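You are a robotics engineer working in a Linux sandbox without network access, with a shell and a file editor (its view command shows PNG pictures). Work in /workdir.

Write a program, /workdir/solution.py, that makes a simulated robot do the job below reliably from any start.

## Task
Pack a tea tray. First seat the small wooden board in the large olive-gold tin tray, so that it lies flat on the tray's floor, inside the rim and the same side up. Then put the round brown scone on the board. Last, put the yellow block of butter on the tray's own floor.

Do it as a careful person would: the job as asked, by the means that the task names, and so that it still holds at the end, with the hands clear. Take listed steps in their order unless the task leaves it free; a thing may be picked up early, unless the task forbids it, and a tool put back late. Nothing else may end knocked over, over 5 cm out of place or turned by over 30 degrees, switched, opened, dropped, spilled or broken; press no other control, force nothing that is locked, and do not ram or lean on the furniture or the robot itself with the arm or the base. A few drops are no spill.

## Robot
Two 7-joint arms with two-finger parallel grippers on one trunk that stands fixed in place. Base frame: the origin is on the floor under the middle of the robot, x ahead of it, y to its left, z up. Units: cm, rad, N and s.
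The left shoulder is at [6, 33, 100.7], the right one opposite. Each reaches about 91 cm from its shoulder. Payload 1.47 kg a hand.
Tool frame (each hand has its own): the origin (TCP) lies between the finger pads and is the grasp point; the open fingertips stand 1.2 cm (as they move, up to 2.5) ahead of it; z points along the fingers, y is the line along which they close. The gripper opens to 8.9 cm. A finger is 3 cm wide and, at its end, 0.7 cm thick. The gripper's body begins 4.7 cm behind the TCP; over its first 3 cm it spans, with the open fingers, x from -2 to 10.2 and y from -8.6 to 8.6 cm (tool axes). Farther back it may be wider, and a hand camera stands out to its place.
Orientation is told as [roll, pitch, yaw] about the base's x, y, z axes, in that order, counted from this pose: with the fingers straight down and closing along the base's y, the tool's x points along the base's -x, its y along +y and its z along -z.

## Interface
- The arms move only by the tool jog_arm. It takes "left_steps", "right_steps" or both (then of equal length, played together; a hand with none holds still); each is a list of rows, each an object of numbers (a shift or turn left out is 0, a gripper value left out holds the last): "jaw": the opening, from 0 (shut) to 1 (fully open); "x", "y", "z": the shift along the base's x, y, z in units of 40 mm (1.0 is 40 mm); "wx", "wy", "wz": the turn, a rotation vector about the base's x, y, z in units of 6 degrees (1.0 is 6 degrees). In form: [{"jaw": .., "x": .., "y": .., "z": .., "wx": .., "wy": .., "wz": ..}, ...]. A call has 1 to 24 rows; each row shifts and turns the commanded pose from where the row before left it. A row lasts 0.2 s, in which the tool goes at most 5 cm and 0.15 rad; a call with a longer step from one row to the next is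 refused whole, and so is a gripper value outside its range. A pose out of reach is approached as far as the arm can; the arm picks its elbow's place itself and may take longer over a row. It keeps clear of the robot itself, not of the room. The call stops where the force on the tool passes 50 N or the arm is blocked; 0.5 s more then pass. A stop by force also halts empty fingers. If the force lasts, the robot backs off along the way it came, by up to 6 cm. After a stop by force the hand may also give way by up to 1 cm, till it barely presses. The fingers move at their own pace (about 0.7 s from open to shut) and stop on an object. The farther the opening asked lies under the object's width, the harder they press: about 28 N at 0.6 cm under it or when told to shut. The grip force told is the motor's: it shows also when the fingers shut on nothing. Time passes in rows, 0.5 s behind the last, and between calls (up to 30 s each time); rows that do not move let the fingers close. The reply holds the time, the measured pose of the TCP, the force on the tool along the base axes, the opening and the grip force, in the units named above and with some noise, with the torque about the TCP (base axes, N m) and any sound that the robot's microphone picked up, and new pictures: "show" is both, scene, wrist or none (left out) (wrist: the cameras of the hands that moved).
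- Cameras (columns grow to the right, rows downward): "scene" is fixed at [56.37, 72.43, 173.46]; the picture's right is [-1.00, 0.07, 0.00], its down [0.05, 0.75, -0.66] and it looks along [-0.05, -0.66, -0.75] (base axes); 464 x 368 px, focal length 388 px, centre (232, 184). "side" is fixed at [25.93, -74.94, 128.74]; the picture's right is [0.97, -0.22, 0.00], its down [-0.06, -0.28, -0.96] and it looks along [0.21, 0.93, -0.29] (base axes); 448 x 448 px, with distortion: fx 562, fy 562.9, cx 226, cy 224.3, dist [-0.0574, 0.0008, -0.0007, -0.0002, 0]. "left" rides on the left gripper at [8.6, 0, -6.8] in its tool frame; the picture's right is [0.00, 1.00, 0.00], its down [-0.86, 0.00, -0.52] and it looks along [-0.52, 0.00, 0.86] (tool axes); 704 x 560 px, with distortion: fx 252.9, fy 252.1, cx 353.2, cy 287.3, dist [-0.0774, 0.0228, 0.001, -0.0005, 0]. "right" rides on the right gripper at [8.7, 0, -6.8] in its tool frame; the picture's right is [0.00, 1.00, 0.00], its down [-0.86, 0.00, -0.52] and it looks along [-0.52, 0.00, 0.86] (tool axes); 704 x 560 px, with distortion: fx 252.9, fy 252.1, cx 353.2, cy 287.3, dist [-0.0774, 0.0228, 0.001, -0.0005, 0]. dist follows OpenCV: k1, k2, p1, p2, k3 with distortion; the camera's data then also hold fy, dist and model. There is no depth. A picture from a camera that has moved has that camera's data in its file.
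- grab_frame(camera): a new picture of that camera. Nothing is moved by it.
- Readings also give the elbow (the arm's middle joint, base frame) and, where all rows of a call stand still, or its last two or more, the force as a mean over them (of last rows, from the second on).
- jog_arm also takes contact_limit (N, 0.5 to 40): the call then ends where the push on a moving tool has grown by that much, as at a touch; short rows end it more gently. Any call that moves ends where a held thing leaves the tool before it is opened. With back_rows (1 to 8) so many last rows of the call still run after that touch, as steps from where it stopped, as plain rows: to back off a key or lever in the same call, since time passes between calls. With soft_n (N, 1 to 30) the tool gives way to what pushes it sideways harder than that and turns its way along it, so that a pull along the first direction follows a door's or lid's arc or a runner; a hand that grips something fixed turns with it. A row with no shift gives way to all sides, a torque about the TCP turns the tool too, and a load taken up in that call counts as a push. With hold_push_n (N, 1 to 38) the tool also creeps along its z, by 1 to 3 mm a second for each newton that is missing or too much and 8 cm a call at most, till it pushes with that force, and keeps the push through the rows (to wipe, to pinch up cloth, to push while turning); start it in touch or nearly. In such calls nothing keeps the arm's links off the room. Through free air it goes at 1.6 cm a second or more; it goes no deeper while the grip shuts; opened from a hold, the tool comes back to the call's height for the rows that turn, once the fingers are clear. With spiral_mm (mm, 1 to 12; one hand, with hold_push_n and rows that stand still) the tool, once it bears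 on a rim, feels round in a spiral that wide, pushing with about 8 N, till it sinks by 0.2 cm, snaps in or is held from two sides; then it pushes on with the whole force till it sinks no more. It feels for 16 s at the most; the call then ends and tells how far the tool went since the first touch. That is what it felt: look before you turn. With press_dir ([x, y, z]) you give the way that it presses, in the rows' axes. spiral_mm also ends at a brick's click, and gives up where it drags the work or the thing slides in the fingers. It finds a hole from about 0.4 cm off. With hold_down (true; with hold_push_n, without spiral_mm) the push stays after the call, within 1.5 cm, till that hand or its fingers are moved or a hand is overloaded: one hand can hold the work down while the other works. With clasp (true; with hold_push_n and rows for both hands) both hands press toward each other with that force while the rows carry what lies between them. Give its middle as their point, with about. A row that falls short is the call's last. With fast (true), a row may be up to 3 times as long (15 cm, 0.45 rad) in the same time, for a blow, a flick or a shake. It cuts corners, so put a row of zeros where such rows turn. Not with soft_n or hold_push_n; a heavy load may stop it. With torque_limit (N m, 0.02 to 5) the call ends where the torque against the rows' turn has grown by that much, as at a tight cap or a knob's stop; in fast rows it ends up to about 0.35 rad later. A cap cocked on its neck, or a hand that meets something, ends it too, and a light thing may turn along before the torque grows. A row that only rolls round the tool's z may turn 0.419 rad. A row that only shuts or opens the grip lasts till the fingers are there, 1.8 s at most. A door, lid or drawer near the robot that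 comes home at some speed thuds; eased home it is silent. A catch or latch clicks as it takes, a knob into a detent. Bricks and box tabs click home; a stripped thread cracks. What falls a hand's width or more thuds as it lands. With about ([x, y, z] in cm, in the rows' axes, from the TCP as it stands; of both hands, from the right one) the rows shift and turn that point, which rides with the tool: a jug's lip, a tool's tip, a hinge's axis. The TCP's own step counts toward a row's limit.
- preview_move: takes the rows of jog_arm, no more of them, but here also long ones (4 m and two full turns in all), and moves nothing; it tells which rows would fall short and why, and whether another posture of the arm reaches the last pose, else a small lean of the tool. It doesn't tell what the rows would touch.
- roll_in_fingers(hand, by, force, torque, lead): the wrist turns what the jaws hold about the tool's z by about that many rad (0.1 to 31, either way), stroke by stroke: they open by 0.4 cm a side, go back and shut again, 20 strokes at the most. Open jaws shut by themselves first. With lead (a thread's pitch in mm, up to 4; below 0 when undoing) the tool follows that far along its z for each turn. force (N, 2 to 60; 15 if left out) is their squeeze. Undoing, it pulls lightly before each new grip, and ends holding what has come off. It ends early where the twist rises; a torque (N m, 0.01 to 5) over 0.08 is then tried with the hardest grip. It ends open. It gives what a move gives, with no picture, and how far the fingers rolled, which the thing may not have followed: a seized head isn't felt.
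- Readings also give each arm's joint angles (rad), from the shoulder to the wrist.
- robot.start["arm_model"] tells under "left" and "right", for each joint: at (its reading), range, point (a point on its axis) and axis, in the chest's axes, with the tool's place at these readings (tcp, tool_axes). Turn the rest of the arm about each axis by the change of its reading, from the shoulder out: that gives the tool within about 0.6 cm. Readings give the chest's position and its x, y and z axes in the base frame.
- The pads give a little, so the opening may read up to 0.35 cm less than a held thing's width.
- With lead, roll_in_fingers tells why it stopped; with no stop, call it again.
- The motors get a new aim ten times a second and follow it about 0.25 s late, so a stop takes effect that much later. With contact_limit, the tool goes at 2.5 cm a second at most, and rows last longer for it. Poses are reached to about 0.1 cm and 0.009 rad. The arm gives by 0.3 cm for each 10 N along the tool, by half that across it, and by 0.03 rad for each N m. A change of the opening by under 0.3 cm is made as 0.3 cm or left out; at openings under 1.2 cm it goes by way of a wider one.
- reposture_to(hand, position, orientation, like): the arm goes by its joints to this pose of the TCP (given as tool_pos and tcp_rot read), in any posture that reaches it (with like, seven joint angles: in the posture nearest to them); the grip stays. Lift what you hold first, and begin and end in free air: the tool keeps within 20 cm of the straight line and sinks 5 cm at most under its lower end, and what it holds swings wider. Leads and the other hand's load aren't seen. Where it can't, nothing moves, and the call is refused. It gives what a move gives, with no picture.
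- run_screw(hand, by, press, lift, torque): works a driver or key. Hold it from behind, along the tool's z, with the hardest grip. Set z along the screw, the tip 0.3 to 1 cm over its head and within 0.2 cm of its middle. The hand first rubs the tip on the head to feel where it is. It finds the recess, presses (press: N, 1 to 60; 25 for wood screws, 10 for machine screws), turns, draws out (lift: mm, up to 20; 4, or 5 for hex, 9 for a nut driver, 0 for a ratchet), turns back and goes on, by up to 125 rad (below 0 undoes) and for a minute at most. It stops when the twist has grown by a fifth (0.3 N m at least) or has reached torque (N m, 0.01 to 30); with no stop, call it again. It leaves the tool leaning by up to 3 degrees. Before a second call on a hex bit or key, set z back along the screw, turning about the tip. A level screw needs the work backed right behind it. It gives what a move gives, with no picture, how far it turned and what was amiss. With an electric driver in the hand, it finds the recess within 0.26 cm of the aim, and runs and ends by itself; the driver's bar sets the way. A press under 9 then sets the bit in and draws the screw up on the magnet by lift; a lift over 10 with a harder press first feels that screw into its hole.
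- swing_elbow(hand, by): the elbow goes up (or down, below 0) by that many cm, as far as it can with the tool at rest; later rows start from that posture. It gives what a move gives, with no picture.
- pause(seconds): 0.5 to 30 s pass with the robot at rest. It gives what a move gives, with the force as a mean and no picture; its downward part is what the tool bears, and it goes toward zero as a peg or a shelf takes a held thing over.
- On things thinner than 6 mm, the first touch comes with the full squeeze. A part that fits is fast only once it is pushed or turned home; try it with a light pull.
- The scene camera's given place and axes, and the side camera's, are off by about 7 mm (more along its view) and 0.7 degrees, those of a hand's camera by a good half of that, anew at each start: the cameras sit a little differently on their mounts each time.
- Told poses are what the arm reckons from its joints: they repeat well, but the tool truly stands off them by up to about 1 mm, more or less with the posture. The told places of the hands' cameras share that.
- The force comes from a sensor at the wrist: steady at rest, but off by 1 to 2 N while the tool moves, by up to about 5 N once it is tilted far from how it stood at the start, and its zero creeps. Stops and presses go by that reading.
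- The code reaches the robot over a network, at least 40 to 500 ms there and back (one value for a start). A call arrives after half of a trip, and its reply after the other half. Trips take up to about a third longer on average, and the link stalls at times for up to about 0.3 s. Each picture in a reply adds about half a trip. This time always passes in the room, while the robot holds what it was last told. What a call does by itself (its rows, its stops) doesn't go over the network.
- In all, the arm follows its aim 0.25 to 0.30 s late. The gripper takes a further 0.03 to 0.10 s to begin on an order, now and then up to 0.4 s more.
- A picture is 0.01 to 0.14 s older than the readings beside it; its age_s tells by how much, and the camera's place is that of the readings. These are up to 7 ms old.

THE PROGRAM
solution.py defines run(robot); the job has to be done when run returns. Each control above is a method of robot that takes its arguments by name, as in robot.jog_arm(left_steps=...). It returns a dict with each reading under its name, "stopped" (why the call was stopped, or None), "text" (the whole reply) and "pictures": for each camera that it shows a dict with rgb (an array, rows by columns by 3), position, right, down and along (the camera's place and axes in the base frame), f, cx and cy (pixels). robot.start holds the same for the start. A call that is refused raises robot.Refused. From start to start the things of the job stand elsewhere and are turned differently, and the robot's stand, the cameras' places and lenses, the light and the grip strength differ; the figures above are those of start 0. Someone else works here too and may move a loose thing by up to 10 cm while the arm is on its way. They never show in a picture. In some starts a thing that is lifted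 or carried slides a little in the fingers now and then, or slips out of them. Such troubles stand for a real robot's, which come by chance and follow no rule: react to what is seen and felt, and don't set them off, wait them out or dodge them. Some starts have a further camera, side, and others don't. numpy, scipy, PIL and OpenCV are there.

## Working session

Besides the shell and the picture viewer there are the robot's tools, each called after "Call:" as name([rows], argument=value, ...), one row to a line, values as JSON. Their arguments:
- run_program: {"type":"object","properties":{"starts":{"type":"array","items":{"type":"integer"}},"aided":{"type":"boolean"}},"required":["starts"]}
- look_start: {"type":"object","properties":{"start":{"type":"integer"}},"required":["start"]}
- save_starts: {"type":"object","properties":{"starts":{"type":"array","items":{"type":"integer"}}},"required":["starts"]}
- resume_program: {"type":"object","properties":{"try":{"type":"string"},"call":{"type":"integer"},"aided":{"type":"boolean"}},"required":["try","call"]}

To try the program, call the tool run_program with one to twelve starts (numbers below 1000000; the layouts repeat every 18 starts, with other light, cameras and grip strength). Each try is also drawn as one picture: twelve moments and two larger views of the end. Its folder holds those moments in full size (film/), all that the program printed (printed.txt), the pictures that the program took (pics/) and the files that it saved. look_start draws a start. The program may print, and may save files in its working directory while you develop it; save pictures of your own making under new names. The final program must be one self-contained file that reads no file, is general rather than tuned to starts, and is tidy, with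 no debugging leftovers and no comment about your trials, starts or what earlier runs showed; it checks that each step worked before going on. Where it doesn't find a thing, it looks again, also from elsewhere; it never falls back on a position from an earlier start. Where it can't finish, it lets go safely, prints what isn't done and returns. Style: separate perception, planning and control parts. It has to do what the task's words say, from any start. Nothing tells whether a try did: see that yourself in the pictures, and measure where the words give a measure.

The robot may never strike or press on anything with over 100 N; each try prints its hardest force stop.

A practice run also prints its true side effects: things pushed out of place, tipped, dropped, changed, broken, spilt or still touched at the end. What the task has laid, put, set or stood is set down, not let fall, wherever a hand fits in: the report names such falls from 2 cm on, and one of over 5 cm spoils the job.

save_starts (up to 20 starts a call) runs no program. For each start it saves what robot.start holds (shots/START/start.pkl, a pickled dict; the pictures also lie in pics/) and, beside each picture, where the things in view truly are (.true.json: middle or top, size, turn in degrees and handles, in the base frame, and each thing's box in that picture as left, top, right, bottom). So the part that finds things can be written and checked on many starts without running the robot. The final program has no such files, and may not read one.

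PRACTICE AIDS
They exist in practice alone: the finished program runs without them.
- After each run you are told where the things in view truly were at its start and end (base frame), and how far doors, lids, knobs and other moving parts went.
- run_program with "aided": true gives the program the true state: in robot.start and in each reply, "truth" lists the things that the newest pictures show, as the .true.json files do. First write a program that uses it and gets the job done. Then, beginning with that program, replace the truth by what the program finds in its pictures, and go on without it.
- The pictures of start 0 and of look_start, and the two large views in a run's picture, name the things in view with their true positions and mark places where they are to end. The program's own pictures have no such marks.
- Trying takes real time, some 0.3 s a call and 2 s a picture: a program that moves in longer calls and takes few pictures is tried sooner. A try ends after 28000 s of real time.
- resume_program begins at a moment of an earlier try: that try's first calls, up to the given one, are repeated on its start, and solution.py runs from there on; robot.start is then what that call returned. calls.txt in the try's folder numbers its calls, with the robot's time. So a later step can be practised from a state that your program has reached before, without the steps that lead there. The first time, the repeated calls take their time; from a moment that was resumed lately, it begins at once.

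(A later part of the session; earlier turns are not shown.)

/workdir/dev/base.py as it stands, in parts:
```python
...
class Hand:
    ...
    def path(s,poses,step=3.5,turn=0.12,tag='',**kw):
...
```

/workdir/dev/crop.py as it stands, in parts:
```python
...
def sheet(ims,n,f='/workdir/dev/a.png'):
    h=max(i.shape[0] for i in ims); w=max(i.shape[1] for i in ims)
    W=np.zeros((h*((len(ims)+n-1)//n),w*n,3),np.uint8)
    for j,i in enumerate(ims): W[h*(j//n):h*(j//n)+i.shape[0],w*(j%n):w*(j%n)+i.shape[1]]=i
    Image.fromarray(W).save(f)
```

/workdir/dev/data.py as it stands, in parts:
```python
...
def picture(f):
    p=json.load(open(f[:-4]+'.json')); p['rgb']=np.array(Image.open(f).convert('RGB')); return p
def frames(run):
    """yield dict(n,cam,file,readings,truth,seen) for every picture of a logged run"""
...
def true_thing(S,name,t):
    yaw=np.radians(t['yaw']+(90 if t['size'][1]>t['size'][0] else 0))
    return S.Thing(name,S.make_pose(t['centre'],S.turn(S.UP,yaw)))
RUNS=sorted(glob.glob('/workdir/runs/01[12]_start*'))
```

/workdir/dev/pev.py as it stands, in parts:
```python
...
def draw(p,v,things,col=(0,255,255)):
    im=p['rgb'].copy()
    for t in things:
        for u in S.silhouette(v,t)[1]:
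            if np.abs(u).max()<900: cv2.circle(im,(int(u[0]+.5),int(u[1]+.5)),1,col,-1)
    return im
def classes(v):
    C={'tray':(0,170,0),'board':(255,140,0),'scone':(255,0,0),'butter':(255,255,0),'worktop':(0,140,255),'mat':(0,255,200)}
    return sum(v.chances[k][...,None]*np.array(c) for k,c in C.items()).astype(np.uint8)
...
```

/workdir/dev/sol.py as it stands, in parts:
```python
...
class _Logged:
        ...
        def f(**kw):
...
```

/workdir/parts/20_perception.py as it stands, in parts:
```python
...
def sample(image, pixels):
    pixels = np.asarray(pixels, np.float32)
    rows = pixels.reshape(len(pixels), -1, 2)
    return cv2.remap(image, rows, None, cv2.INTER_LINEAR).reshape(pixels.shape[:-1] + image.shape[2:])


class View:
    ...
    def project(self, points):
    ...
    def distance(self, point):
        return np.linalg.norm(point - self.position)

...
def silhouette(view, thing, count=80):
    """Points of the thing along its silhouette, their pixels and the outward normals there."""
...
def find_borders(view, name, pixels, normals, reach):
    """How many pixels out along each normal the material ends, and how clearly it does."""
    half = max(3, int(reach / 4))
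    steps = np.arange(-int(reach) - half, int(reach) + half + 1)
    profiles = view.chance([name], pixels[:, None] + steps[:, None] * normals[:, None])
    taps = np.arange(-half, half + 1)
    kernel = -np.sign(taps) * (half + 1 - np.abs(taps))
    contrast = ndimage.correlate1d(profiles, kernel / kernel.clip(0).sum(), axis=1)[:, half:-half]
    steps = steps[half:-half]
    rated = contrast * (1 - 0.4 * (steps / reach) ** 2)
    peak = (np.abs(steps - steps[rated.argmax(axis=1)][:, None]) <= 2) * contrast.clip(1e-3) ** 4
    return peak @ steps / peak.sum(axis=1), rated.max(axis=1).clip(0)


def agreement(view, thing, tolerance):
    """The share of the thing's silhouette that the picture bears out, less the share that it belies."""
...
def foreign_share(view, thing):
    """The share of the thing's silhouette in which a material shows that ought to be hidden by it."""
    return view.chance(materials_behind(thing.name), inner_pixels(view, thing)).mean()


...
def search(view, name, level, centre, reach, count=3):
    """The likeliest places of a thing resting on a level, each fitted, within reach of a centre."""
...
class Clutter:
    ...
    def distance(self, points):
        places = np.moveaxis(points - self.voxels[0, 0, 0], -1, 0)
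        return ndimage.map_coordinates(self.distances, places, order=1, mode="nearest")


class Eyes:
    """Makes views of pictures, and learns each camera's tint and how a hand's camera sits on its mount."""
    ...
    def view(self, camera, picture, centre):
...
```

```bash
cd /workdir; cat parts/40_control.py parts/50_job.py; for f in aided logger data pev pev2 pev3 lib events crop summ; do echo "#### $f"; cat dev/$f.py; done; cat dev/build.sh
```

```text
# ======================================================================================
# Control
# ======================================================================================

class Link:
    """The robot, with its newest readings."""

    def __init__(self, robot):
        self.robot, self.readings = robot, dict(robot.start)

    def call(self, control, **arguments):
        try:
            reply = getattr(self.robot, control)(**arguments)
        except self.robot.Refused as refusal:
            raise Trouble(f"{control} was refused: {refusal}") from refusal
        self.readings.update(reply)
        return reply


class Hand:
    """The moves of one arm and its gripper."""
    MAX_ROWS, SHIFT_UNIT, TURN_UNIT, LEAST_CHANGE = 24, 4.0, np.radians(6), 0.33

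    def __init__(self, link, side):
        self.link, self.side = link, side
        self.arm = Arm(link.robot.start, side)
        camera = link.robot.start["pictures"][side]["position"]
        self.camera_mount = (np.linalg.inv(self.pose) @ [*camera, 1.0])[:3]

    def _reading(self, name):
        return self.link.readings[f"{self.side}_{name}"]

    @property
    def pose(self):
        rotation = Rotation.from_euler("xyz", self._reading("tcp_rot")).as_matrix() @ FINGERS_DOWN
        return make_pose(self._reading("tool_pos"), rotation)

    @property
    def joints(self):
        return np.array(self._reading("joint angles"))

    @property
    def opening(self):
        return self._reading("width")

    @property
    def grip_force(self):
        return self._reading("finger_force")

    def spheres(self):
        _, centres, radii = self.arm.spheres(self.joints[None], self.opening)
        return centres[0], radii

    def _jog(self, rows, **options):
        for first in range(0, len(rows), self.MAX_ROWS):
            steps = {f"{self.side}_steps": rows[first:first + self.MAX_ROWS]}
            stopped = self.link.call("jog_arm", **steps, **options)["stopped"]
            if stopped:
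                return stopped
        return None

    def move(self, goals, step=3.0, openings=None, touch=None):
        """Go straight from pose to pose, step cm to a row; return why the arm stopped short, if it did."""
        rows, start, opening = [], self.pose, self.opening
        for index, goal in enumerate(goals):
            shift, spin = difference(start, goal)
            count = 1 + int(max(np.linalg.norm(shift) / step, np.linalg.norm(spin) / min(0.14, 0.07 * step)))
            values = [*(shift / count / self.SHIFT_UNIT), *(spin / count / self.TURN_UNIT)]
            for part in np.arange(1, count + 1) / count:
                rows.append(dict(zip(("x", "y", "z", "wx", "wy", "wz"), map(float, values))))
                if openings:
                    rows[-1]["jaw"] = self._jaw(opening + part * (openings[index] - opening))
            start, opening = goal, openings[index] if openings else opening
        return self._jog(rows, **({"contact_limit": touch} if touch else {}))

    def change_posture(self, postures):
        """Go by the joints from posture to posture, in stretches short enough to stay on that path."""
        start = self.joints
        for goal in postures:
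            count = 1 + int(np.abs((goal - start) * [1, 1, 1, 1, 0.8, 0.8, 0.4]).max() / 0.8)
            for part in np.arange(1, count + 1) / count:
                joints = start + part * (goal - start)
                tool = self.arm.forward(joints[None])[0][0]
                orientation = Rotation.from_matrix(tool[:3, :3] @ FINGERS_DOWN).as_euler("xyz")
                reply = self.link.call("reposture_to", hand=self.side, position=tool[:3, 3].tolist(),
                                       orientation=orientation.tolist(), like=joints.tolist())
                if reply["stopped"]:
                    raise Trouble(f"the {self.side} arm was stopped on its way: {reply['stopped']}")
            start = goal

    @staticmethod
    def _jaw(opening):
        return float(np.clip(opening / FULL_OPENING, 0, 1))

    def set_opening(self, opening):
        """Drive the fingers to an opening; soft food that quivers in them ends the call early, so go on then."""
        for _ in range(3):
            if not self._jog([{"jaw": self._jaw(opening)}] * 2):
                return

    def settled_grip_force(self):
        self.link.call("pause", seconds=0.5)
        return self.grip_force

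    def squeeze(self, width, force, stiffness):
        """Close on something soft in the gripper's least steps, for about that force; tell whether it is held."""
        aim = width - force / stiffness
        for asked in np.arange(aim, min(width + 1.1, self.opening - self.LEAST_CHANGE), self.LEAST_CHANGE)[::-1]:
            self.set_opening(asked)
            if self.grip_force > force and self.settled_grip_force() > force:
                return True
        closer = min(self.LEAST_CHANGE, 0.5 * force / stiffness)
        for asked in aim - closer * np.arange(1, 4):
            if self.settled_grip_force() > 0.5 * force:
                return True
            if closer < self.LEAST_CHANGE:
                self.set_opening(asked + self.LEAST_CHANGE)
            self.set_opening(asked)
        return self.grip_force > 0.4 * force


# ======================================================================================
# The job
# ======================================================================================

# For each food: the grip force that holds it without a dent, and its stiffness in N per cm.
FOOD_GRIPS = {"scone": (3.7, 3.5), "butter": (3.6, 18.0)}


class Job:
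    def __init__(self, robot):
        self.link = Link(robot)
        self.hands = [Hand(self.link, side) for side in ("left", "right")]
        self.scene = Scene()
        self.parked = set()
        self.random = np.random.default_rng(0)

    def other(self, hand):
        return self.hands[hand is self.hands[0]]

    def planner(self, hand, ignore=(), alone=False):
        centres, radii = self.other(hand).spheres()
        bulky = (radii > 2.8) & (not alone)
        return Planner(hand.arm, hand.joints, Room(self.scene, (centres[bulky], radii[bulky]), ignore), self.random)

    def nearest_hand(self, *points):
        return min(self.hands, key=lambda hand: max(np.linalg.norm(point - hand.arm.shoulder) for point in points))

    def travel(self, hand, options):
        """Take the arm through free air to the first posture of the best option that it can get to."""
        planner = self.planner(hand)
        ways = [planner.transit(joints, hand.opening) for joints in options.first]
        total = options.cost + [cost for _, cost in ways]
        best = np.argmin(total)
        print('travel', hand.side, options.cost.round(1), total.round(1), options.first[best].round(2))
        if not total[best] < 2 * Planner.TOO_COSTLY:
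            raise Trouble(f"the {hand.side} arm finds no free way")
        self.parked.discard(hand)
        hand.change_posture(ways[best][0])
        return options.row[best]

    def go_to_any(self, hand, poses, costs):
        for left in (2, 1, 0):
            try:
                return self.travel(hand, self.planner(hand).postures(poses, costs, hand.opening, 4))
            except Trouble as trouble:
                print("RETRY", trouble)
                if not left:
                    raise

    def park(self, hand):
        if hand not in self.parked:
            self.go_to_any(hand, *parking_poses(hand.camera_mount, hand.arm.shoulder, self.scene.things["tray"].centre))
            self.parked.add(hand)

    def view(self, hand, target, distance=27.0, side=None):
        self.go_to_any(hand, *viewing_poses(hand.camera_mount, target, distance, side))
        self.look(hand)

    def pick(self, name):
        thing = self.scene.things[name]
        looker = self.nearest_hand(thing.centre)
        self.park(self.other(looker))
        self.view(looker, thing.centre)
        thing = self.locate(name)
        plans = [(hand, *plan_grasps(self.planner(hand, [name], True), self.scene, name)) for hand in self.hands
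                 if np.linalg.norm(thing.centre - hand.arm.shoulder) < 88]
        print('plans', name, [(h.side, o.cost.round(1)) for h, g, o in plans])
        hand, grasps, options = min(plans, key=lambda plan: plan[2].cost[0])
        if not options.cost[0] < 2 * Planner.TOO_COSTLY:
            raise Trouble(f"neither hand has a safe way to move the {name}")
        self.park(self.other(hand))
        hand.set_opening(grasps[options.row[0]].opening)
        row = self.travel(hand, options)
        grasp = grasps[row]
        print('grasp', grasp.cost, grasp.width, grasp.closed[:3, 2].round(2), grasp.closed[:3, 0].round(2))
        hand.set_opening(grasp.opening)
        self.look(hand)
        if np.linalg.norm(self.locate(name).centre - thing.centre) > 0.7:
            raise Trouble(f"the {name} has been moved")
        stopped = hand.move([grasp.entered], touch=5)
        self.look(hand); self.look(self.other(hand))
        if stopped or np.linalg.norm(self.locate(name).centre - thing.centre) > 0.7:
            hand.move([grasp.ready])
            raise Trouble(f"the {name} has been moved {stopped}")
        if name == "board":
            hand.move([grasp.closed], step=0.4, openings=[1.6])
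            hand.set_opening(0)
            holds = hand.opening > 0.4
        else:
            holds = hand.squeeze(grasp.width, *FOOD_GRIPS[name])
        if not holds:
            hand.set_opening(grasp.opening)
            hand.move([grasp.ready])
            raise Trouble(f"the fingers closed beside the {name}")
        return hand, grasp

    def carry(self, hand, name, grasp, goal, **options):
        for _ in range(5):
            stopped = hand.move([goal], **options)
            if not stopped or "touch" in options and "left the tool" not in stopped:
                return
            self.look(hand); self.look(None); self.look(self.other(hand))
            holds = hand.opening > 0.4 if name == "board" else hand.grip_force > 0.7
            print("SLIP" if "left the tool" in stopped else "BUMP", name, holds)
            if not holds or "left the tool" not in stopped:
                break
            if name == "scone" and hand.grip_force < 2:
                hand.set_opening(hand.opening - hand.LEAST_CHANGE)
        hand.set_opening(grasp.opening)
        hand.move([backed(shifted(hand.pose, 3 * UP), 6)])
        self.locate(name)
        raise Trouble(f"{name} carry {stopped}")

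    def put(self, name):
        hand, grasp = self.pick(name)
        planner = self.planner(hand, ignore=[name])
        now = Options(np.zeros(1), hand.joints[None], hand.joints[None], np.zeros(1, int))
        carries, legs = plan_carries(planner, self.scene, name, [grasp], now, 60)
        lifted, between, over, goal = legs[np.argmin(carries.cost)]
        print('carry', carries.cost.min().round(1), [p[:3, 3].round(1) for p in (lifted, between, over, goal)])
        self.carry(hand, name, grasp, lifted, step=1.0)
        self.carry(hand, name, grasp, between, step=2.0)
        self.carry(hand, name, grasp, over, step=2.0)
        self.look(hand); self.look(None); self.look(self.other(hand))
        self.carry(hand, name, grasp, shifted(goal, 1.4 * UP), step=1.0)
        self.carry(hand, name, grasp, shifted(goal, -0.4 * UP), step=0.15, touch=2.0)
        if name == "board":
            poses, openings = board_release(hand.pose, self.scene.tray_floor)
            hand.move(poses[:4], step=0.6, openings=openings[:4])
            hand.move(poses[4:])
        else:
            hand.set_opening(min(FULL_OPENING, grasp.width + 1.4))
            hand.move([backed(shifted(hand.pose, 4 * UP), 4)], step=1.5)
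        self.view(hand, self.scene.things["tray"].centre, 36.0)
        self.locate("tray")
        self.locate(name)

    def run(self):
        self.survey()
        tray, front = self.scene.things["tray"], self.scene.edges[0]
        for hand, sign in zip(self.hands[::-1], (-1, 1)):
            self.view(hand, tray.centre + sign * 18 * np.cross(UP, front.inward) + 3 * front.inward, 42.0, -front.inward)
            self.look(None)
            if sign < 0: self.park(hand)
        for name in ("board", "scone", "butter"):
            for attempt in range(3):
                try:
                    self.put(name)
                    break
                except Trouble as trouble:
                    print("TROUBLE", trouble)
        for hand in self.hands:
            self.park(hand)
            self.look(hand)
        self.look(None)
#### aided

_NAMES = {"board": "narrow pine board", "tray": "tin tray", "scone": "scone", "butter": "block of butter", "ramekin": "ramekin"}
class AidedJob(Job):
    def look(self, hand):
        self.link.call("grab_frame", camera=hand.side if hand else "scene")
    def locate(self, name):
        for t in self.link.readings["truth"]:
            if t["name"] == _NAMES[name] and "centre" in t:
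                yaw = np.radians(t["yaw"] + (90 if t["size"][1] > t["size"][0] else 0))
                self.scene.things[name] = Thing(name, make_pose(t["centre"], turn(UP, yaw)))
                return self.scene.things[name]
            if t["name"] == _NAMES[name] and "top" in t:
                self.scene.things[name] = Thing.resting(name, t["top"], np.radians(t["yaw"] + 90), 91)
                return self.scene.things[name]
        raise Trouble("not seen " + name)
    def survey(self):
        for n in ("board", "tray", "scone", "butter"): self.locate(n)
        b = self.scene.things["board"]; a = b.yaw; R = turn(UP, a); c = b.centre * [1, 1, 0]
        self.scene.things["ramekin"] = Thing.resting("ramekin", c, 0, 91)
        def edge(n, p):
            n = R @ unit(n); return Edge(n, n @ (c + R @ p))
        self.scene.edges = [edge([1, 0, 0], [-18.5, 0, 0]), edge([1, -1, 0], [-12, 0, 0])]
        boxes = [(30, 5, 5.3, 6.8), (3.5, -66, 7.5, 15), (21, -37, 3.6, 7.5), (27, -23, 3.5, 3.5), (34, -15, 3.5, 3.5), (3, -92, 12, 12)]
        def clutter(P):
            L = (P[..., :2] - c[:2]) @ R[:2, :2]; d = []
            for x, y, u, v in boxes:
                q = np.abs(L - [x, y]) - [u, v]; d.append(np.linalg.norm(np.maximum(q, 0), axis=-1) + np.minimum(q.max(-1), 0))
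            return np.min(d, axis=0)
        self.scene.clutter_distance = clutter
def run(robot):
    AidedJob(robot).run()
#### logger

import json as _json, time as _time
class _Logged:
    def __init__(s, robot):
        s._r = robot; s.start = robot.start; s.Refused = robot.Refused; s.n = 0; s.f = open('calls.jsonl', 'w'); s.last = {}; s.k = 'left'
        s._save('start', {}, robot.start)
    def _save(s, name, kw, r):
        d = {k: v for k, v in r.items() if k not in ('pictures', 'text', 'arm_model')}
        d.update(n=s.n, call=name, pics=list(r.get('pictures', {})), kw={k: v for k, v in kw.items() if 'steps' not in k})
        if name == 'start': d['arm_model'] = r.get('arm_model')
        s.f.write(_json.dumps(d, default=lambda o: np.asarray(o).tolist()) + '\n'); s.f.flush()
        for t in r.get('truth', []):
            if 'centre' in t and t['centre'][2] < 125 and t['name'] in ('narrow pine board', 'tin tray', 'scone', 'block of butter', 'ramekin'):
                v = (*t['centre'], t['yaw'], t['tilt']); o = s.last.get(t['name'])
                if o and (np.abs(np.subtract(v, o)) > [.25, .25, .25, 2, 2]).any(): print('      TRUE', t['name'], v)
                if not o or (np.abs(np.subtract(v, o)) > [.25, .25, .25, 2, 2]).any(): s.last[t['name']] = v
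    def __getattr__(s, name):
        def f(**kw):
            s.n += 1
            try: r = getattr(s._r, name)(**kw)
            except s.Refused as e:
                print('  ', s.n, name, 'REFUSED', e); s.n -= 1; raise
            k = s.k = kw.get('hand') or ('left' if 'left_steps' in kw else 'right' if 'right_steps' in kw else s.k)
            if k + '_tool_pos' in r:
                extra = [l for l in r['text'].split('\n') if not l.startswith(('left', 'right', 'time', 'chest', 'stopped'))]
                print('  ', s.n, name[:3], k[0], 't', r['time'], r[k + '_tool_pos'], 'F', r[k + '_wrist_force'], 'w', r[k + '_width'], 'g', r[k + '_finger_force'], (r['stopped'] or '').replace('; the commanded pose now lies on the row\'s line, as far along as the tool got','').replace('the force on the tool changed by as much as was asked','touch'), *extra)
            else: print('  ', s.n, name, kw.get('camera', ''))
            s._save(name, kw, r)
            return r
        return f
_run = run
def run(robot):
    import sys, traceback
    np.set_printoptions(precision=2, suppress=True, linewidth=200)
    out = sys.stdout; sys.stdout = open('log.txt', 'w', buffering=1)
    try: _run(_Logged(robot))
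    except Exception:
        traceback.print_exc(file=sys.stdout); raise
    finally:
        print('cpu', _time.process_time()); sys.stdout = out
#### data
import json, glob, os, sys
import numpy as np
from PIL import Image
NAMES={"narrow pine board":"board","tin tray":"tray","scone":"scone","block of butter":"butter","ramekin":"ramekin"}
def picture(f):
    p=json.load(open(f[:-4]+'.json')); p['rgb']=np.array(Image.open(f).convert('RGB')); return p
def frames(run):
    """yield dict(n,cam,file,readings,truth,seen) for every picture of a logged run"""
    files=[f for f in sorted(glob.glob(run+'/pics/*.png')) if '/000_' not in f]; R={}; T={}; k=0
    for l in open(run+'/calls.jsonl'):
        d=json.loads(l); R={**R,**d}; seen=set()
        for t in d.get('truth',[]):
            if t['name'] in NAMES and 'centre' in t and t['centre'][2]<125: T={**T,NAMES[t['name']]:t}; seen.add(NAMES[t['name']])
        for cam in d['pics']:
            if d['call']=='start': f=f'{run}/pics/000_{cam}.png'
            else: f=files[k]; k+=1; assert cam in os.path.basename(f),(f,cam)
            yield dict(n=d['n'],cam=cam,file=f,readings=R,truth=T,seen=seen)
def true_thing(S,name,t):
    yaw=np.radians(t['yaw']+(90 if t['size'][1]>t['size'][0] else 0))
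    return S.Thing(name,S.make_pose(t['centre'],S.turn(S.UP,yaw)))
RUNS=sorted(glob.glob('/workdir/runs/01[12]_start*'))
#### pev
import sys,pickle,time; sys.path[:0]=['/workdir/dev']
from data import *; from crop import *
import sol as S
np.set_printoptions(precision=2,suppress=True,linewidth=200)
def err(a,t):
    dy=0 if a.name=='scone' else np.degrees((a.yaw-t.yaw+np.pi/2)%np.pi-np.pi/2)
    return np.array([*(a.centre-t.centre)[:2],dy])
def draw(p,v,things,col=(0,255,255)):
    im=p['rgb'].copy()
    for t in things:
        for u in S.silhouette(v,t)[1]:
            if np.abs(u).max()<900: cv2.circle(im,(int(u[0]+.5),int(u[1]+.5)),1,col,-1)
    return im
def classes(v):
    C={'tray':(0,170,0),'board':(255,140,0),'scone':(255,0,0),'butter':(255,255,0),'worktop':(0,140,255),'mat':(0,255,200)}
    return sum(v.chances[k][...,None]*np.array(c) for k,c in C.items()).astype(np.uint8)
if __name__=='__main__':
  ims=[]
  for run in RUNS:
    for f in [f for f in frames(run) if f['n']>0 and f['cam']!='scene'][:2]:
        p=picture(f['file']); v=S.View(p); T={n:true_thing(S,n,t) for n,t in f['truth'].items()}
        t0=time.time(); c=T['tray'].centre; tint=v.guess_tint(c); v.classify(tint); line=f"{run[-2:]} {f['cam'][0]} {tint}"; found=[]
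        for n in ('tray','board','scone','butter'):
            r=sorted(S.search(v,n,T[n].foot,c,55),key=lambda t:-t.score)
            line+=f" | {n[:3]} "+(f"{r[0].score:.2f} {err(r[0],T[n]).round(1)} "+(f"{r[1].score:.1f}" if len(r)>1 else '') if r else '-'); found+=r[:1]
        print(line)
        if len(ims)<4 and run[-2:] in ('12','11'): ims+= [draw(p,v,found)[:400],classes(v)[:400]]
  print(time.time()-t0); sheet(ims,2)
#### pev2
import sys; sys.path[:0]=['/workdir/dev']
from pev import *
import collections
res=collections.defaultdict(list); rng=np.random.default_rng(0)
for run in RUNS:
    tints={}
    for f in frames(run):
        if f['n']==0: continue
        p=picture(f['file']); v=S.View(p); T={n:true_thing(S,n,t) for n,t in f['truth'].items()}
        first=f['cam'] not in tints
        if first: tints[f['cam']]=v.guess_tint(T['tray'].centre)
        v.classify(tints[f['cam']])
        for n in ('tray','board','scone','butter'):
            if n not in f['seen'] or f['truth'][n]['tilt']>2: continue
            t=T[n]; d=v.distance(t.centre); uv=v.project(t.centre)
            if not (0<uv[0]<p['rgb'].shape[1] and 0<uv[1]<p['rgb'].shape[0]): continue
            slant=np.degrees(np.arccos((v.position[2]-t.centre[2])/d))
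            if f['cam']=='scene': kind='scene'
            elif first: kind='overview'
            elif abs(uv[0]-353)>70: kind='aside' if d<45 else 'far'
            else: kind='entered' if d<14 else 'ready' if d<22 else 'close' if d<29 else 'after' if d<45 else 'far'
            r=sorted(S.search(v,n,t.foot,t.centre+[*rng.normal(size=2)*3,0],14),key=lambda t:-t.score)
            if not r: res[n,kind].append((run[-2:],f['file'][-13:-4],-1,np.zeros(3),0,slant)); continue
            e=err(r[0],t); lat=(r[0].centre-t.centre)@v.axes[0]
            res[n,kind].append((run[-2:],f['file'][-13:-4],r[0].score,e,lat,slant))
pickle.dump(dict(res),open('/workdir/dev/res.pkl','wb'))
for k in sorted(res):
    R=res[k]; sc=np.array([r[2] for r in R]); ok=sc>0.4; E=np.array([r[3] for r in R])[ok]; lat=np.array([r[4] for r in R])[ok]
    if ok.any(): print(*k,len(R),'ok',ok.sum(),'score p5,50',np.percentile(sc,[5,50]),'xy err p50,95,max',np.percentile(np.linalg.norm(E[:,:2],axis=1),[50,95,100]),'lat',np.percentile(abs(lat),[50,100]),'yaw',np.percentile(abs(E[:,2]),[50,100]))
    else: print(*k,len(R),'none')
#### pev3
import sys; sys.path[:0]=['/workdir/dev']
from pev import *
ims=[]
for run in RUNS:
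    eyes=S.Eyes(); F=list(frames(run)); t0=time.time()
    st=[eyes.view(f['cam'],picture(f['file']),np.array([55,0,91.])) for f in F if f['n']==0]
    tray=S.locate('tray',st,{},np.array([55,0,91.]),55); t1=time.time(); conf=list(eyes.tints)
    O=[f for f in F if f['n']>0 and f['cam']!='scene'][:2]; T={n:true_thing(S,n,t) for n,t in O[1]['truth'].items()}
    line=f"{run[-2:]} {len(conf)} {tray and err(tray,T['tray']).round(1)}"
    V=[eyes.view(f['cam'],picture(f['file']),tray.centre) for f in O]; things={}
    for n in ('tray','board','scone','butter'):
        t=S.locate(n,V,things,tray.centre,55)
        line+=f" | {n[:3]} "+(f"{t.score:.2f} {np.linalg.norm(t.centre-T[n].centre):.1f} z{t.foot-T[n].foot:.1f}" if t else '-')
        if t: things[n]=t
    t2=time.time(); E=S.find_edges(V,things); b=T['board']; t3=time.time()
    for e in E:
        n=b.pose[:3,:3].T@e.inward; line+=f" | {np.degrees(np.arctan2(n[1],n[0])):.1f} {e.depth(b.centre):.1f}"
    print(line)
    things['ramekin']=S.Thing.resting('ramekin',things['board'].centre,0,91)
    C=S.Clutter(tray.centre); sc=S.Scene(things,E)
    for v in V: C.carve(v,things)
    C.update(sc.edge_distance)
    h=(C.distances<0).sum(2)[::-1,::-1]; im=cv2.applyColorMap(np.uint8(h*11),cv2.COLORMAP_VIRIDIS)[...,::-1].copy(); P=C.voxels[::-1,::-1,0]
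    im[sc.edge_distance(P)>0]=30
    for t in things.values(): im[np.abs(t.plan_distance(P))<.5]=255
    ims.append(cv2.resize(im[15:115],None,fx=2.4,fy=2.4,interpolation=cv2.INTER_NEAREST))
print(t1-t0,t2-t1,t3-t2,time.time()-t3); sheet(ims[:12],4)
#### lib
import pickle, json, glob, sys, cv2
import numpy as np
sys.path.insert(0,'/workdir/dev')
from summ import truth
def load(i): return pickle.load(open(f'/workdir/shots/{i}/start.pkl','rb'))
def proj(p,P):
    P=np.asarray(P,float); d=P-np.asarray(p['position'])
    z=d@np.asarray(p['along']); x=d@np.asarray(p['right'])/z; y=d@np.asarray(p['down'])/z
    if 'dist' in p:
        k1,k2,p1,p2,k3=p['dist']; r2=x*x+y*y; g=1+k1*r2+k2*r2*r2+k3*r2**3
        x,y=x*g+2*p1*x*y+p2*(r2+2*x*x), y*g+p1*(r2+2*y*y)+2*p2*x*y
    return np.stack([p['f']*x+p['cx'],p.get('fy',p['f'])*y+p['cy']],-1)
def ray(p,uv):
    K=np.array([[p['f'],0,p['cx']],[0,p.get('fy',p['f']),p['cy']],[0,0,1.]])
    xy=cv2.undistortPoints(np.array(uv,float).reshape(-1,1,2),K,np.array(p.get('dist',[0]*5),float)).reshape(-1,2)
    return xy[:,:1]*np.asarray(p['right'])+xy[:,1:]*np.asarray(p['down'])+np.asarray(p['along'])
def onz(p,uv,z):
    r=ray(p,uv); o=np.asarray(p['position']); return o+r*((z-o[2])/r[:,2:])
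def Kframe(i):
    b=truth(i)['narrow pine board']; a=np.radians(b['yaw']+90)
    R=np.array([[np.cos(a),-np.sin(a),0],[np.sin(a),np.cos(a),0],[0,0,1]]); return R,np.array([*b['centre'][:2],0])
def tri(obs):
    A=np.zeros((3,3));b=np.zeros(3)
    for i,c,uv in obs:
        p=load(i)['pictures'][c]; R,t=Kframe(i); r=R.T@ray(p,[uv])[0]; r/=np.linalg.norm(r); o=R.T@(p['position']-t)
        M=np.eye(3)-np.outer(r,r); A+=M; b+=M@o
    return np.linalg.solve(A,b)
#### events
import sys,re
for d in sys.argv[1:]:
    L=open(d+'/log.txt').read().split('\n'); out=[]
    for i,l in enumerate(L):
        if re.search('TROUBLE|SLIP|BUMP|RETRY|Traceback|Error|left the tool',l):
            prev=[x.strip() for x in L[max(0,i-4):i+2] if 'TRUE' in x][-1:]
            out.append('   '+l.strip()[:110]+' '+' '.join(prev))
    print(d[5:], [l.split('[',1)[1].replace('array','')[:24] for l in L if l.startswith('plans butter')]); 
    for o in out: print(o)
#### crop
import cv2, numpy as np
from PIL import Image
def crop(rgb,x0,y0,w,h,s=3,step=20):
    im=cv2.resize(np.ascontiguousarray(rgb[y0:y0+h,x0:x0+w]),None,fx=s,fy=s,interpolation=cv2.INTER_CUBIC)
    for x in range((x0//step+1)*step,x0+w,step):
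        u=int((x-x0+.5)*s); im[::6,u]=(255,255,0); cv2.putText(im,str(x),(u,10),0,0.35,(255,0,255))
    for y in range((y0//step+1)*step,y0+h,step):
        v=int((y-y0+.5)*s); im[v,::6]=(255,255,0); cv2.putText(im,str(y),(0,v),0,0.35,(255,0,255))
    return im
def sheet(ims,n,f='/workdir/dev/a.png'):
    h=max(i.shape[0] for i in ims); w=max(i.shape[1] for i in ims)
    W=np.zeros((h*((len(ims)+n-1)//n),w*n,3),np.uint8)
    for j,i in enumerate(ims): W[h*(j//n):h*(j//n)+i.shape[0],w*(j%n):w*(j%n)+i.shape[1]]=i
    Image.fromarray(W).save(f)
#### summ
import pickle, json, glob, sys
import numpy as np
def truth(i):
    T={}
    for f in sorted(glob.glob(f'shots/{i}/pics/*.true.json')):
        for t in json.load(open(f))['things']:
            k=t['name']+('_top' if 'top' in t else '')
            T.setdefault(k,t)
    return T
if __name__=='__main__':
  for i in map(int,sys.argv[1:]):
    s=pickle.load(open(f'shots/{i}/start.pkl','rb'))
    print('---',i,list(s['pictures']),s['left_tool_pos'],s['right_tool_pos'],s['left_tcp_rot'],s['right_tcp_rot'],s['chest position'],'scene',s['pictures']['scene']['position'],s['pictures']['scene']['f'], s['pictures']['scene']['rgb'].shape)
    for k,t in truth(i).items():
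        print('   ',k,t.get('centre',t.get('top')),t.get('size'),t.get('yaw'),t.get('tilt'),t.get('foot_top_z'))
cd /workdir
cat parts/00* parts/2* parts/3* parts/4* parts/5* dev/aided.py dev/logger.py > dev/sol.py
```

```bash
cd /workdir; sh dev/build.sh; cat > dev/dbg.py <<'E'
import sys; sys.path[:0]=['/workdir/dev']
from pev import *
for run in RUNS:
    eyes=S.Eyes(); F=list(frames(run))
    O=[f for f in F if f['n']>0 and f['cam']!='scene'][:2]; T={n:true_thing(S,n,t) for n,t in O[1]['truth'].items()}
    c=T['tray'].centre
    V=[eyes.view(f['cam'],picture(f['file']),c) for f in O]
    line=run[-2:]
    for v in V:
        for lv in (91.4,95.5):
            r=sorted(S.search(v,'board',lv,c,55),key=lambda t:-t.score)
            line+=f" | {lv} d{v.distance(T['board'].centre):.0f} "+(f"{r[0].score:.2f} e{np.linalg.norm((r[0].centre-T['board'].centre)[:2]):.1f}" if r else '-')
    print(line)
E
python3 dev/dbg.py
```

```text
10 | 91.4 d62 0.60 e5.4 | 95.5 d62 0.45 e1.0 | 91.4 d40 0.65 e1.9 | 95.5 d40 0.92 e0.2
12 | 91.4 d62 0.41 e5.5 | 95.5 d62 0.55 e1.0 | 91.4 d40 0.65 e1.7 | 95.5 d40 0.89 e0.4
11 | 91.4 d58 0.61 e3.9 | 95.5 d58 0.22 e1.7 | 91.4 d39 0.61 e3.2 | 95.5 d39 0.91 e0.9
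13 | 91.4 d62 0.54 e5.7 | 95.5 d62 0.54 e0.4 | 91.4 d40 0.70 e2.0 | 95.5 d40 0.67 e0.6
14 | 91.4 d62 0.57 e6.0 | 95.5 d62 0.62 e0.7 | 91.4 d40 0.82 e1.9 | 95.5 d40 0.44 e0.6
15 | 91.4 d62 0.59 e5.5 | 95.5 d62 0.35 e1.4 | 91.4 d40 0.70 e1.6 | 95.5 d40 0.89 e0.2
16 | 91.4 d62 0.55 e6.8 | 95.5 d62 0.45 e0.7 | 91.4 d40 0.82 e1.6 | 95.5 d40 0.44 e0.5
17 | 91.4 d59 0.60 e6.3 | 95.5 d59 0.66 e0.6 | 91.4 d40 0.81 e1.6 | 95.5 d40 0.47 e0.5
18 | 91.4 d59 0.61 e5.6 | 95.5 d59 0.44 e0.9 | 91.4 d40 0.82 e1.9 | 95.5 d40 0.45 e1.0
19 | 91.4 d62 0.44 e6.6 | 95.5 d62 0.45 e1.3 | 91.4 d40 0.67 e1.9 | 95.5 d40 0.47 e0.8
20 | 91.4 d62 0.61 e4.8 | 95.5 d62 0.31 e1.5 | 91.4 d40 0.84 e2.0 | 95.5 d40 0.41 e0.9
21 | 91.4 d60 0.74 e4.7 | 95.5 d60 0.24 e0.5 | 91.4 d39 0.75 e2.1 | 95.5 d39 0.45 e1.2
22 | 91.4 d62 0.56 e5.9 | 95.5 d62 0.41 e0.9 | 91.4 d40 0.65 e2.0 | 95.5 d40 0.95 e0.4
23 | 91.4 d62 0.81 e3.9 | 95.5 d62 0.10 e2.4 | 91.4 d40 0.65 e2.2 | 95.5 d40 0.95 e0.6
```

```bash
cd /workdir; cat > dev/dbg.py <<'E'
import sys; sys.path[:0]=['/workdir/dev']
from pev import *
ims=[]
for run in [r for r in RUNS if r[-2:] in ('14','16','20','22')]:
    eyes=S.Eyes(); F=list(frames(run))
    O=[f for f in F if f['n']>0 and f['cam']!='scene'][:2]; T={n:true_thing(S,n,t) for n,t in O[1]['truth'].items()}
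    c=T['tray'].centre
    V=[eyes.view(f['cam'],picture(f['file']),c) for f in O]
    v=V[1]; p=picture(O[1]['file']); u=v.project(T['board'].centre).astype(int)
    for lv in (91.4,95.5):
        r=sorted(S.search(v,'board',lv,c,55),key=lambda t:-t.score)
        sc=v.focal[0]/v.distance(r[0].centre)
        print(run[-2:],lv,r[0].score,S.agreement(v,r[0],1.5+.3*sc),S.foreign_share(v,r[0]), (r[0].centre-T['board'].centre))
        ims.append(cv2.resize(draw(p,v,r[:1])[u[1]-60:u[1]+60,u[0]-85:u[0]+85],None,fx=2.5,fy=2.5))
    ims.append(cv2.resize(classes(v)[u[1]-60:u[1]+60,u[0]-85:u[0]+85],None,fx=2.5,fy=2.5))
sheet(ims,3)
E
python3 dev/dbg.py
```

```text
14 91.4 0.8249588007231068 0.7999999999999999 4.1523108e-05 [ 1.45  1.25 -4.1 ]
14 95.5 0.4374542827863479 0.4375 4.5674562e-05 [ 0.14 -0.58  0.  ]
16 91.4 0.8249817376556166 0.825 1.8258917e-05 [ 0.56  1.55 -4.1 ]
16 95.5 0.4374797114251123 0.4375 2.0274143e-05 [0.05 0.55 0.  ]
20 91.4 0.8374240299221128 0.8250000000000001 7.5661024e-05 [ 1.03  1.68 -4.1 ]
20 95.5 0.41243166265630865 0.41250000000000003 6.830117e-05 [0.53 0.68 0.  ]
22 91.4 0.64994924177372 0.6499999999999999 5.0853574e-05 [ 1.13  1.7  -4.1 ]
22 95.5 0.9499473596944881 0.925 5.2519594e-05 [0.28 0.28 0.  ]
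```

View /workdir/dev/a.png

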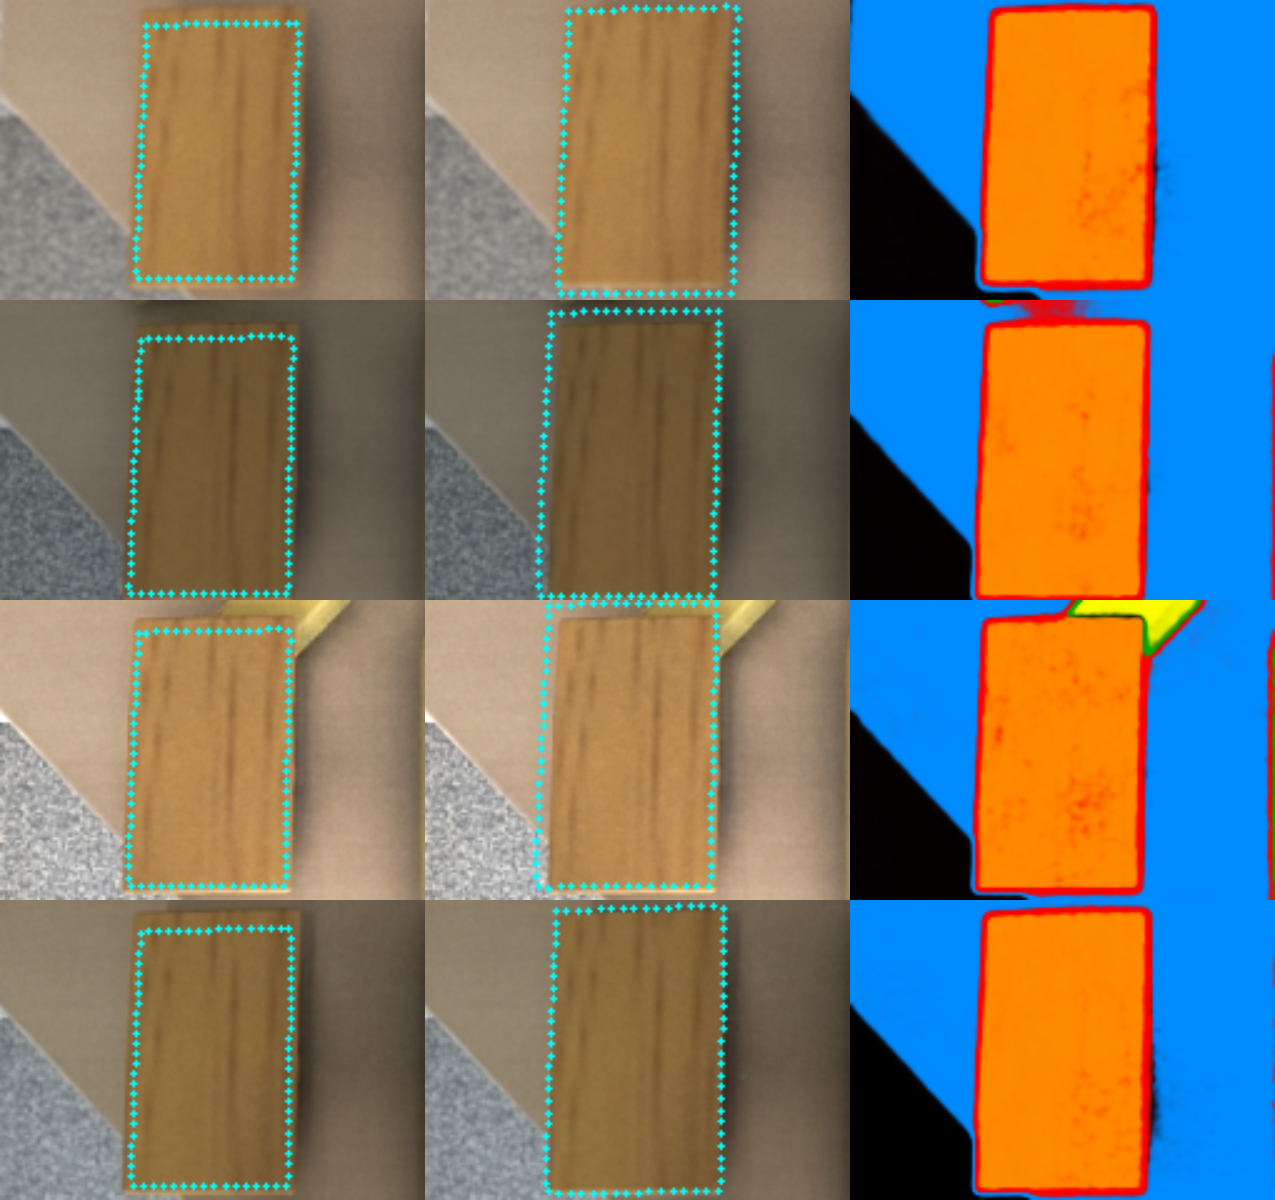

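```bash
cd /workdir; (python3 dev/pev2.py > /tmp/before.txt &) ; sleep 3; python3 - <<'E'
s=open('parts/20_perception.py').read()
s=s.replace('''    return peak @ steps / peak.sum(axis=1), rated.max(axis=1).clip(0)
''','''    offsets = peak @ steps / peak.sum(axis=1)
    # A blurred border truly lies where the hue is half way between those on its two sides.
    hues = sample(view.hues, pixels[:, None] + (offsets[:, None] + np.arange(-4, 7))[..., None] * normals[:, None])
    change = hues[:, :1] - hues[:, -1:]
    shares = (np.sum((hues - hues[:, -1:]) * change, axis=2) + 2e-4) / (np.sum(change ** 2, axis=2) + 4e-4)
    return offsets + shares.clip(0, 1).sum(axis=1) - 4.5, rated.max(axis=1).clip(0)
''')
open('parts/20_perception.py','w').write(s)
E
sh dev/build.sh; python3 dev/pev2.py > /tmp/after.txt; sleep 5; paste -d'\n' /tmp/before.txt /tmp/after.txt | sed 's/score p5,50//; s/xy err p50,95,max/xy/'
```

```text
board after 49 ok 49  [0.74 0.97] xy [0.46 0.93 1.24] lat [0.27 0.73] yaw [0.34 1.43]
board after 49 ok 49  [0.84 0.98] xy [0.44 0.85 0.95] lat [0.27 0.68] yaw [0.28 1.27]
board aside 28 ok 18  [-0.02  0.59] xy [0.63 0.87 0.88] lat [0.28 0.85] yaw [0.3  1.45]
board aside 28 ok 19  [0.01 0.6 ] xy [0.62 0.93 1.46] lat [0.36 0.91] yaw [0.25 1.24]
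board close 20 ok 12  [-0.17  0.46] xy [0.37 0.63 0.78] lat [0.22 0.48] yaw [0.14 3.08]
board close 20 ok 16  [-0.15  0.9 ] xy [0.42 0.71 0.77] lat [0.23 0.61] yaw [0.14 0.32]
board entered 28 ok 12  [-1.   -0.38] xy [ 7.15 10.81 14.5 ] lat [0.03 1.02] yaw [70.5  88.73]
board entered 28 ok 10  [-1.   -0.42] xy [6.11 6.86 6.96] lat [0.02 0.91] yaw [70.66 85.24]
board far 119 ok 106  [0.28 0.82] xy [0.79 1.68 5.42] lat [0.41 2.28] yaw [ 0.51 89.95]
board far 119 ok 115  [0.65 0.85] xy [0.68 1.5  5.34] lat [0.41 2.21] yaw [ 0.52 89.93]
board overview 28 ok 22  [0.19 0.47] xy [0.81 1.21 1.3 ] lat [0.5  1.28] yaw [0.35 3.36]
board overview 28 ok 27  [0.47 0.93] xy [0.55 1.26 1.79] lat [0.42 1.74] yaw [0.19 3.31]
board ready 29 ok 15  [-0.6   0.41] xy [0.5  3.39 4.86] lat [0.33 0.68] yaw [0.35 6.24]
board ready 29 ok 15  [-0.61  0.41] xy [0.52 2.9  4.04] lat [0.32 0.57] yaw [0.39 3.32]
board scene 88 ok 77  [0.05 0.75] xy [1.69 3.36 3.63] lat [0.68 2.17] yaw [0.42 3.55]
board scene 88 ok 81  [0.13 0.86] xy [1.52 3.25 3.62] lat [0.67 2.3 ] yaw [0.47 2.38]
butter after 23 ok 21  [0.35 0.75] xy [0.59 1.04 1.09] lat [0.33 0.74] yaw [0.45 3.45]
butter after 23 ok 20  [0.33 0.72] xy [0.61 0.97 1.15] lat [0.34 0.81] yaw [0.56 1.74]
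butter aside 15 ok 9  [-1.    0.61] xy [0.38 0.67 0.68] lat [0.17 0.33] yaw [0.36 1.83]
butter aside 15 ok 10  [-1.    0.68] xy [0.27 0.84 1.05] lat [0.21 0.78] yaw [0.75 1.24]
butter close 18 ok 17  [0.41 0.95] xy [0.35 0.97 1.59] lat [0.24 1.06] yaw [0.5  1.11]
butter close 18 ok 17  [0.59 0.96] xy [0.34 0.72 0.81] lat [0.24 0.59] yaw [0.44 1.16]
butter entered 29 ok 26  [0.37 0.87] xy [0.44 0.65 0.72] lat [0.15 0.68] yaw [0.34 2.11]
butter entered 29 ok 27  [0.38 0.87] xy [0.44 0.65 0.69] lat [0.17 0.64] yaw [0.37 1.8 ]
butter far 131 ok 74  [-1.    0.57] xy [0.72 1.51 1.96] lat [0.36 1.56] yaw [ 0.86 65.38]
butter far 131 ok 89  [-1.    0.72] xy [0.7  1.48 2.12] lat [0.36 1.22] yaw [ 0.83 70.06]
butter overview 27 ok 18  [0.21 0.7 ] xy [0.58 1.09 1.1 ] lat [0.3 1. ] yaw [0.63 1.98]
butter overview 27 ok 22  [0.22 0.83] xy [0.62 1.13 1.51] lat [0.29 1.28] yaw [0.41 1.32]
butter ready 19 ok 18  [0.84 0.99] xy [0.36 0.68 0.69] lat [0.18 0.63] yaw [0.3  1.05]
butter ready 19 ok 18  [0.76 0.97] xy [0.37 0.68 0.7 ] lat [0.19 0.61] yaw [0.38 1.11]
butter scene 85 ok 65  [-1.    0.82] xy [1.19 3.37 3.42] lat [0.67 2.41] yaw [ 1.19 51.82]
butter scene 85 ok 68  [-1.    0.88] xy [1.46 3.23 4.87] lat [0.6  2.24] yaw [ 0.98 52.75]
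scone after 48 ok 41  [-0.02  0.78] xy [0.42 1.97 7.59] lat [0.19 0.76] yaw [0. 0.]
scone after 48 ok 39  [-0.08  0.8 ] xy [0.39 0.89 1.06] lat [0.2  0.82] yaw [0. 0.]
scone aside 37 ok 22  [-0.17  0.47] xy [0.55 1.18 1.26] lat [0.3  1.17] yaw [0. 0.]
scone aside 37 ok 22  [-0.15  0.5 ] xy [0.55 1.08 1.16] lat [0.26 1.14] yaw [0. 0.]
scone close 17 ok 14  [-1.    0.96] xy [0.42 0.61 0.63] lat [0.25 0.59] yaw [0. 0.]
scone close 17 ok 14  [-1.    0.99] xy [0.42 0.65 0.69] lat [0.22 0.61] yaw [0. 0.]
scone entered 24 ok 11  [-0.16  0.34] xy [0.48 1.36 1.41] lat [0.17 0.5 ] yaw [0. 0.]
scone entered 24 ok 10  [-0.08  0.38] xy [0.54 1.3  1.31] lat [0.26 0.54] yaw [0. 0.]
scone far 126 ok 65  [-0.93  0.42] xy [ 0.76  9.75 14.05] lat [0.48 1.96] yaw [0. 0.]
scone far 126 ok 65  [-0.96  0.42] xy [ 0.71  3.16 14.04] lat [0.45 1.98] yaw [0. 0.]
scone overview 24 ok 22  [0.36 0.77] xy [0.57 1.13 1.46] lat [0.48 1.38] yaw [0. 0.]
scone overview 24 ok 24  [0.51 0.85] xy [0.56 1.15 1.97] lat [0.45 1.91] yaw [0. 0.]
scone ready 18 ok 16  [0.17 0.64] xy [0.49 0.97 1.22] lat [0.3  0.59] yaw [0. 0.]
scone ready 18 ok 15  [0.12 0.77] xy [0.51 0.87 1.09] lat [0.24 0.59] yaw [0. 0.]
scone scene 83 ok 64  [-1.    0.73] xy [1.48 4.29 4.83] lat [0.67 2.94] yaw [0. 0.]
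scone scene 83 ok 65  [-1.    0.71] xy [1.65 4.62 4.87] lat [0.63 2.8 ] yaw [0. 0.]
tray after 60 ok 32  [-1.    0.51] xy [0.47 1.03 1.08] lat [0.32 0.73] yaw [0.2  1.64]
tray after 60 ok 20  [-1.    0.27] xy [0.49 1.04 1.09] lat [0.29 0.72] yaw [0.21 0.65]
tray aside 43 ok 9  [-0.01  0.2 ] xy [0.85 1.17 1.24] lat [0.69 1.18] yaw [0.3  0.46]
tray aside 43 ok 8  [-0.02  0.2 ] xy [1.13 1.25 1.28] lat [0.83 1.23] yaw [0.18 0.54]
tray far 78 ok 70  [0.25 0.83] xy [0.67 1.36 1.8 ] lat [0.35 1.23] yaw [0.23 3.5 ]
tray far 78 ok 66  [0.21 0.71] xy [0.88 1.42 1.62] lat [0.49 1.16] yaw [0.38 4.56]
tray overview 28 ok 24  [0.2  0.87] xy [0.47 0.87 0.88] lat [0.35 0.87] yaw [0.26 0.6 ]
tray overview 28 ok 15  [0.02 0.45] xy [0.58 0.91 0.92] lat [0.49 0.89] yaw [0.34 0.72]
tray ready 11 ok 2  [0.09 0.18] xy [0.36 0.37 0.37] lat [0.3  0.33] yaw [0.37 0.58]
tray ready 11 ok 2  [0.09 0.28] xy [0.34 0.35 0.35] lat [0.28 0.32] yaw [0.37 0.55]
tray scene 75 ok 66  [0.3  0.67] xy [1.63 2.91 3.93] lat [0.7  2.22] yaw [0.49 4.14]
tray scene 75 ok 53  [0.23 0.5 ] xy [1.32 2.63 3.83] lat [0.75 2.43] yaw [0.44 4.65]
```

```bash
cd /workdir; cat > dev/dbg.py <<'E'
import sys; sys.path[:0]=['/workdir/dev']
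from pev import *
ims=[]
for run in [r for r in RUNS if r[-2:] in ('14','20')]:
    eyes=S.Eyes(); F=list(frames(run))
    O=[f for f in F if f['n']>0 and f['cam']!='scene'][:2]; T={n:true_thing(S,n,t) for n,t in O[1]['truth'].items()}
    c=T['tray'].centre
    V=[eyes.view(f['cam'],picture(f['file']),c) for f in O]
    v=V[0]; p=picture(O[0]['file']); u=v.project(c).astype(int)
    r=sorted(S.search(v,'tray',91,c,55),key=lambda t:-t.score)
    _,px,nm=S.silhouette(v,r[0]); o,cl=S.find_borders(v,'tray',px,nm,10)
    print(run[-2:],r[0].score,(r[0].centre-c), o.round(0)[::2])
    y=max(0,u[1]-130)
    ims.append(cv2.resize(draw(p,v,r[:1])[y:y+260,u[0]-150:u[0]+150],None,fx=2.1,fy=2.1))
    ims.append(cv2.resize(classes(v)[y:y+260,u[0]-150:u[0]+150],None,fx=2.1,fy=2.1))
sheet(ims,2)
E
python3 dev/dbg.py; grep -h -A12 '"tin tray"' shots/0/pics/000_scene.true.json | tr -d ' \n' | cut -c1-400
```

```text
14 0.6874900159737081 [-0.28  0.04  0.  ] [4. 6. 7. 5. 5. 5. 5. 5. 5. 5. 5. 5. 5. 5. 2. 2. 2. 2. 2. 2. 2. 3. 2. 2. 1. 2. 2. 1. 2. 1. 1. 2. 3. 4. 4. 3. 4. 4. 4. 4.]
20 0.71248704850168 [-0.75 -0.32  0.  ] [  3.   4.  -9.   4.   4.   4.   5.   5.   4.   4.   5. -11.   5.   4.   1.   1.   1.   1.   1.   0.   1.   2.   1.   1.   1.   1.   1.   1.   1.   1.   1.   1.   2.   3.   2.   2.   2.   2.   2.
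   2.]
{"time_s":0.0,"things":[{"name":"narrowpineboard","centre":[58.0,39.0,95.9],"size":[10.0,17.0,0.8],"yaw":-90.0,"tilt":0,"foot_top_z":[95.5,96.3],"box":[169,286,256,341]},{"name":"tintray","top":[53.4,12.3,91.4],"size":[27.0,33.0],"yaw":-177.0},{"name":"scone","centre":[47.8,-17.9,94.0],"size":[6.9,6.8,4.8],"yaw":96.0,"tilt":0,"foot_top_z":[91.6,96.4],"box":[225,121,247,144]},{"name":"blockofbutter
```

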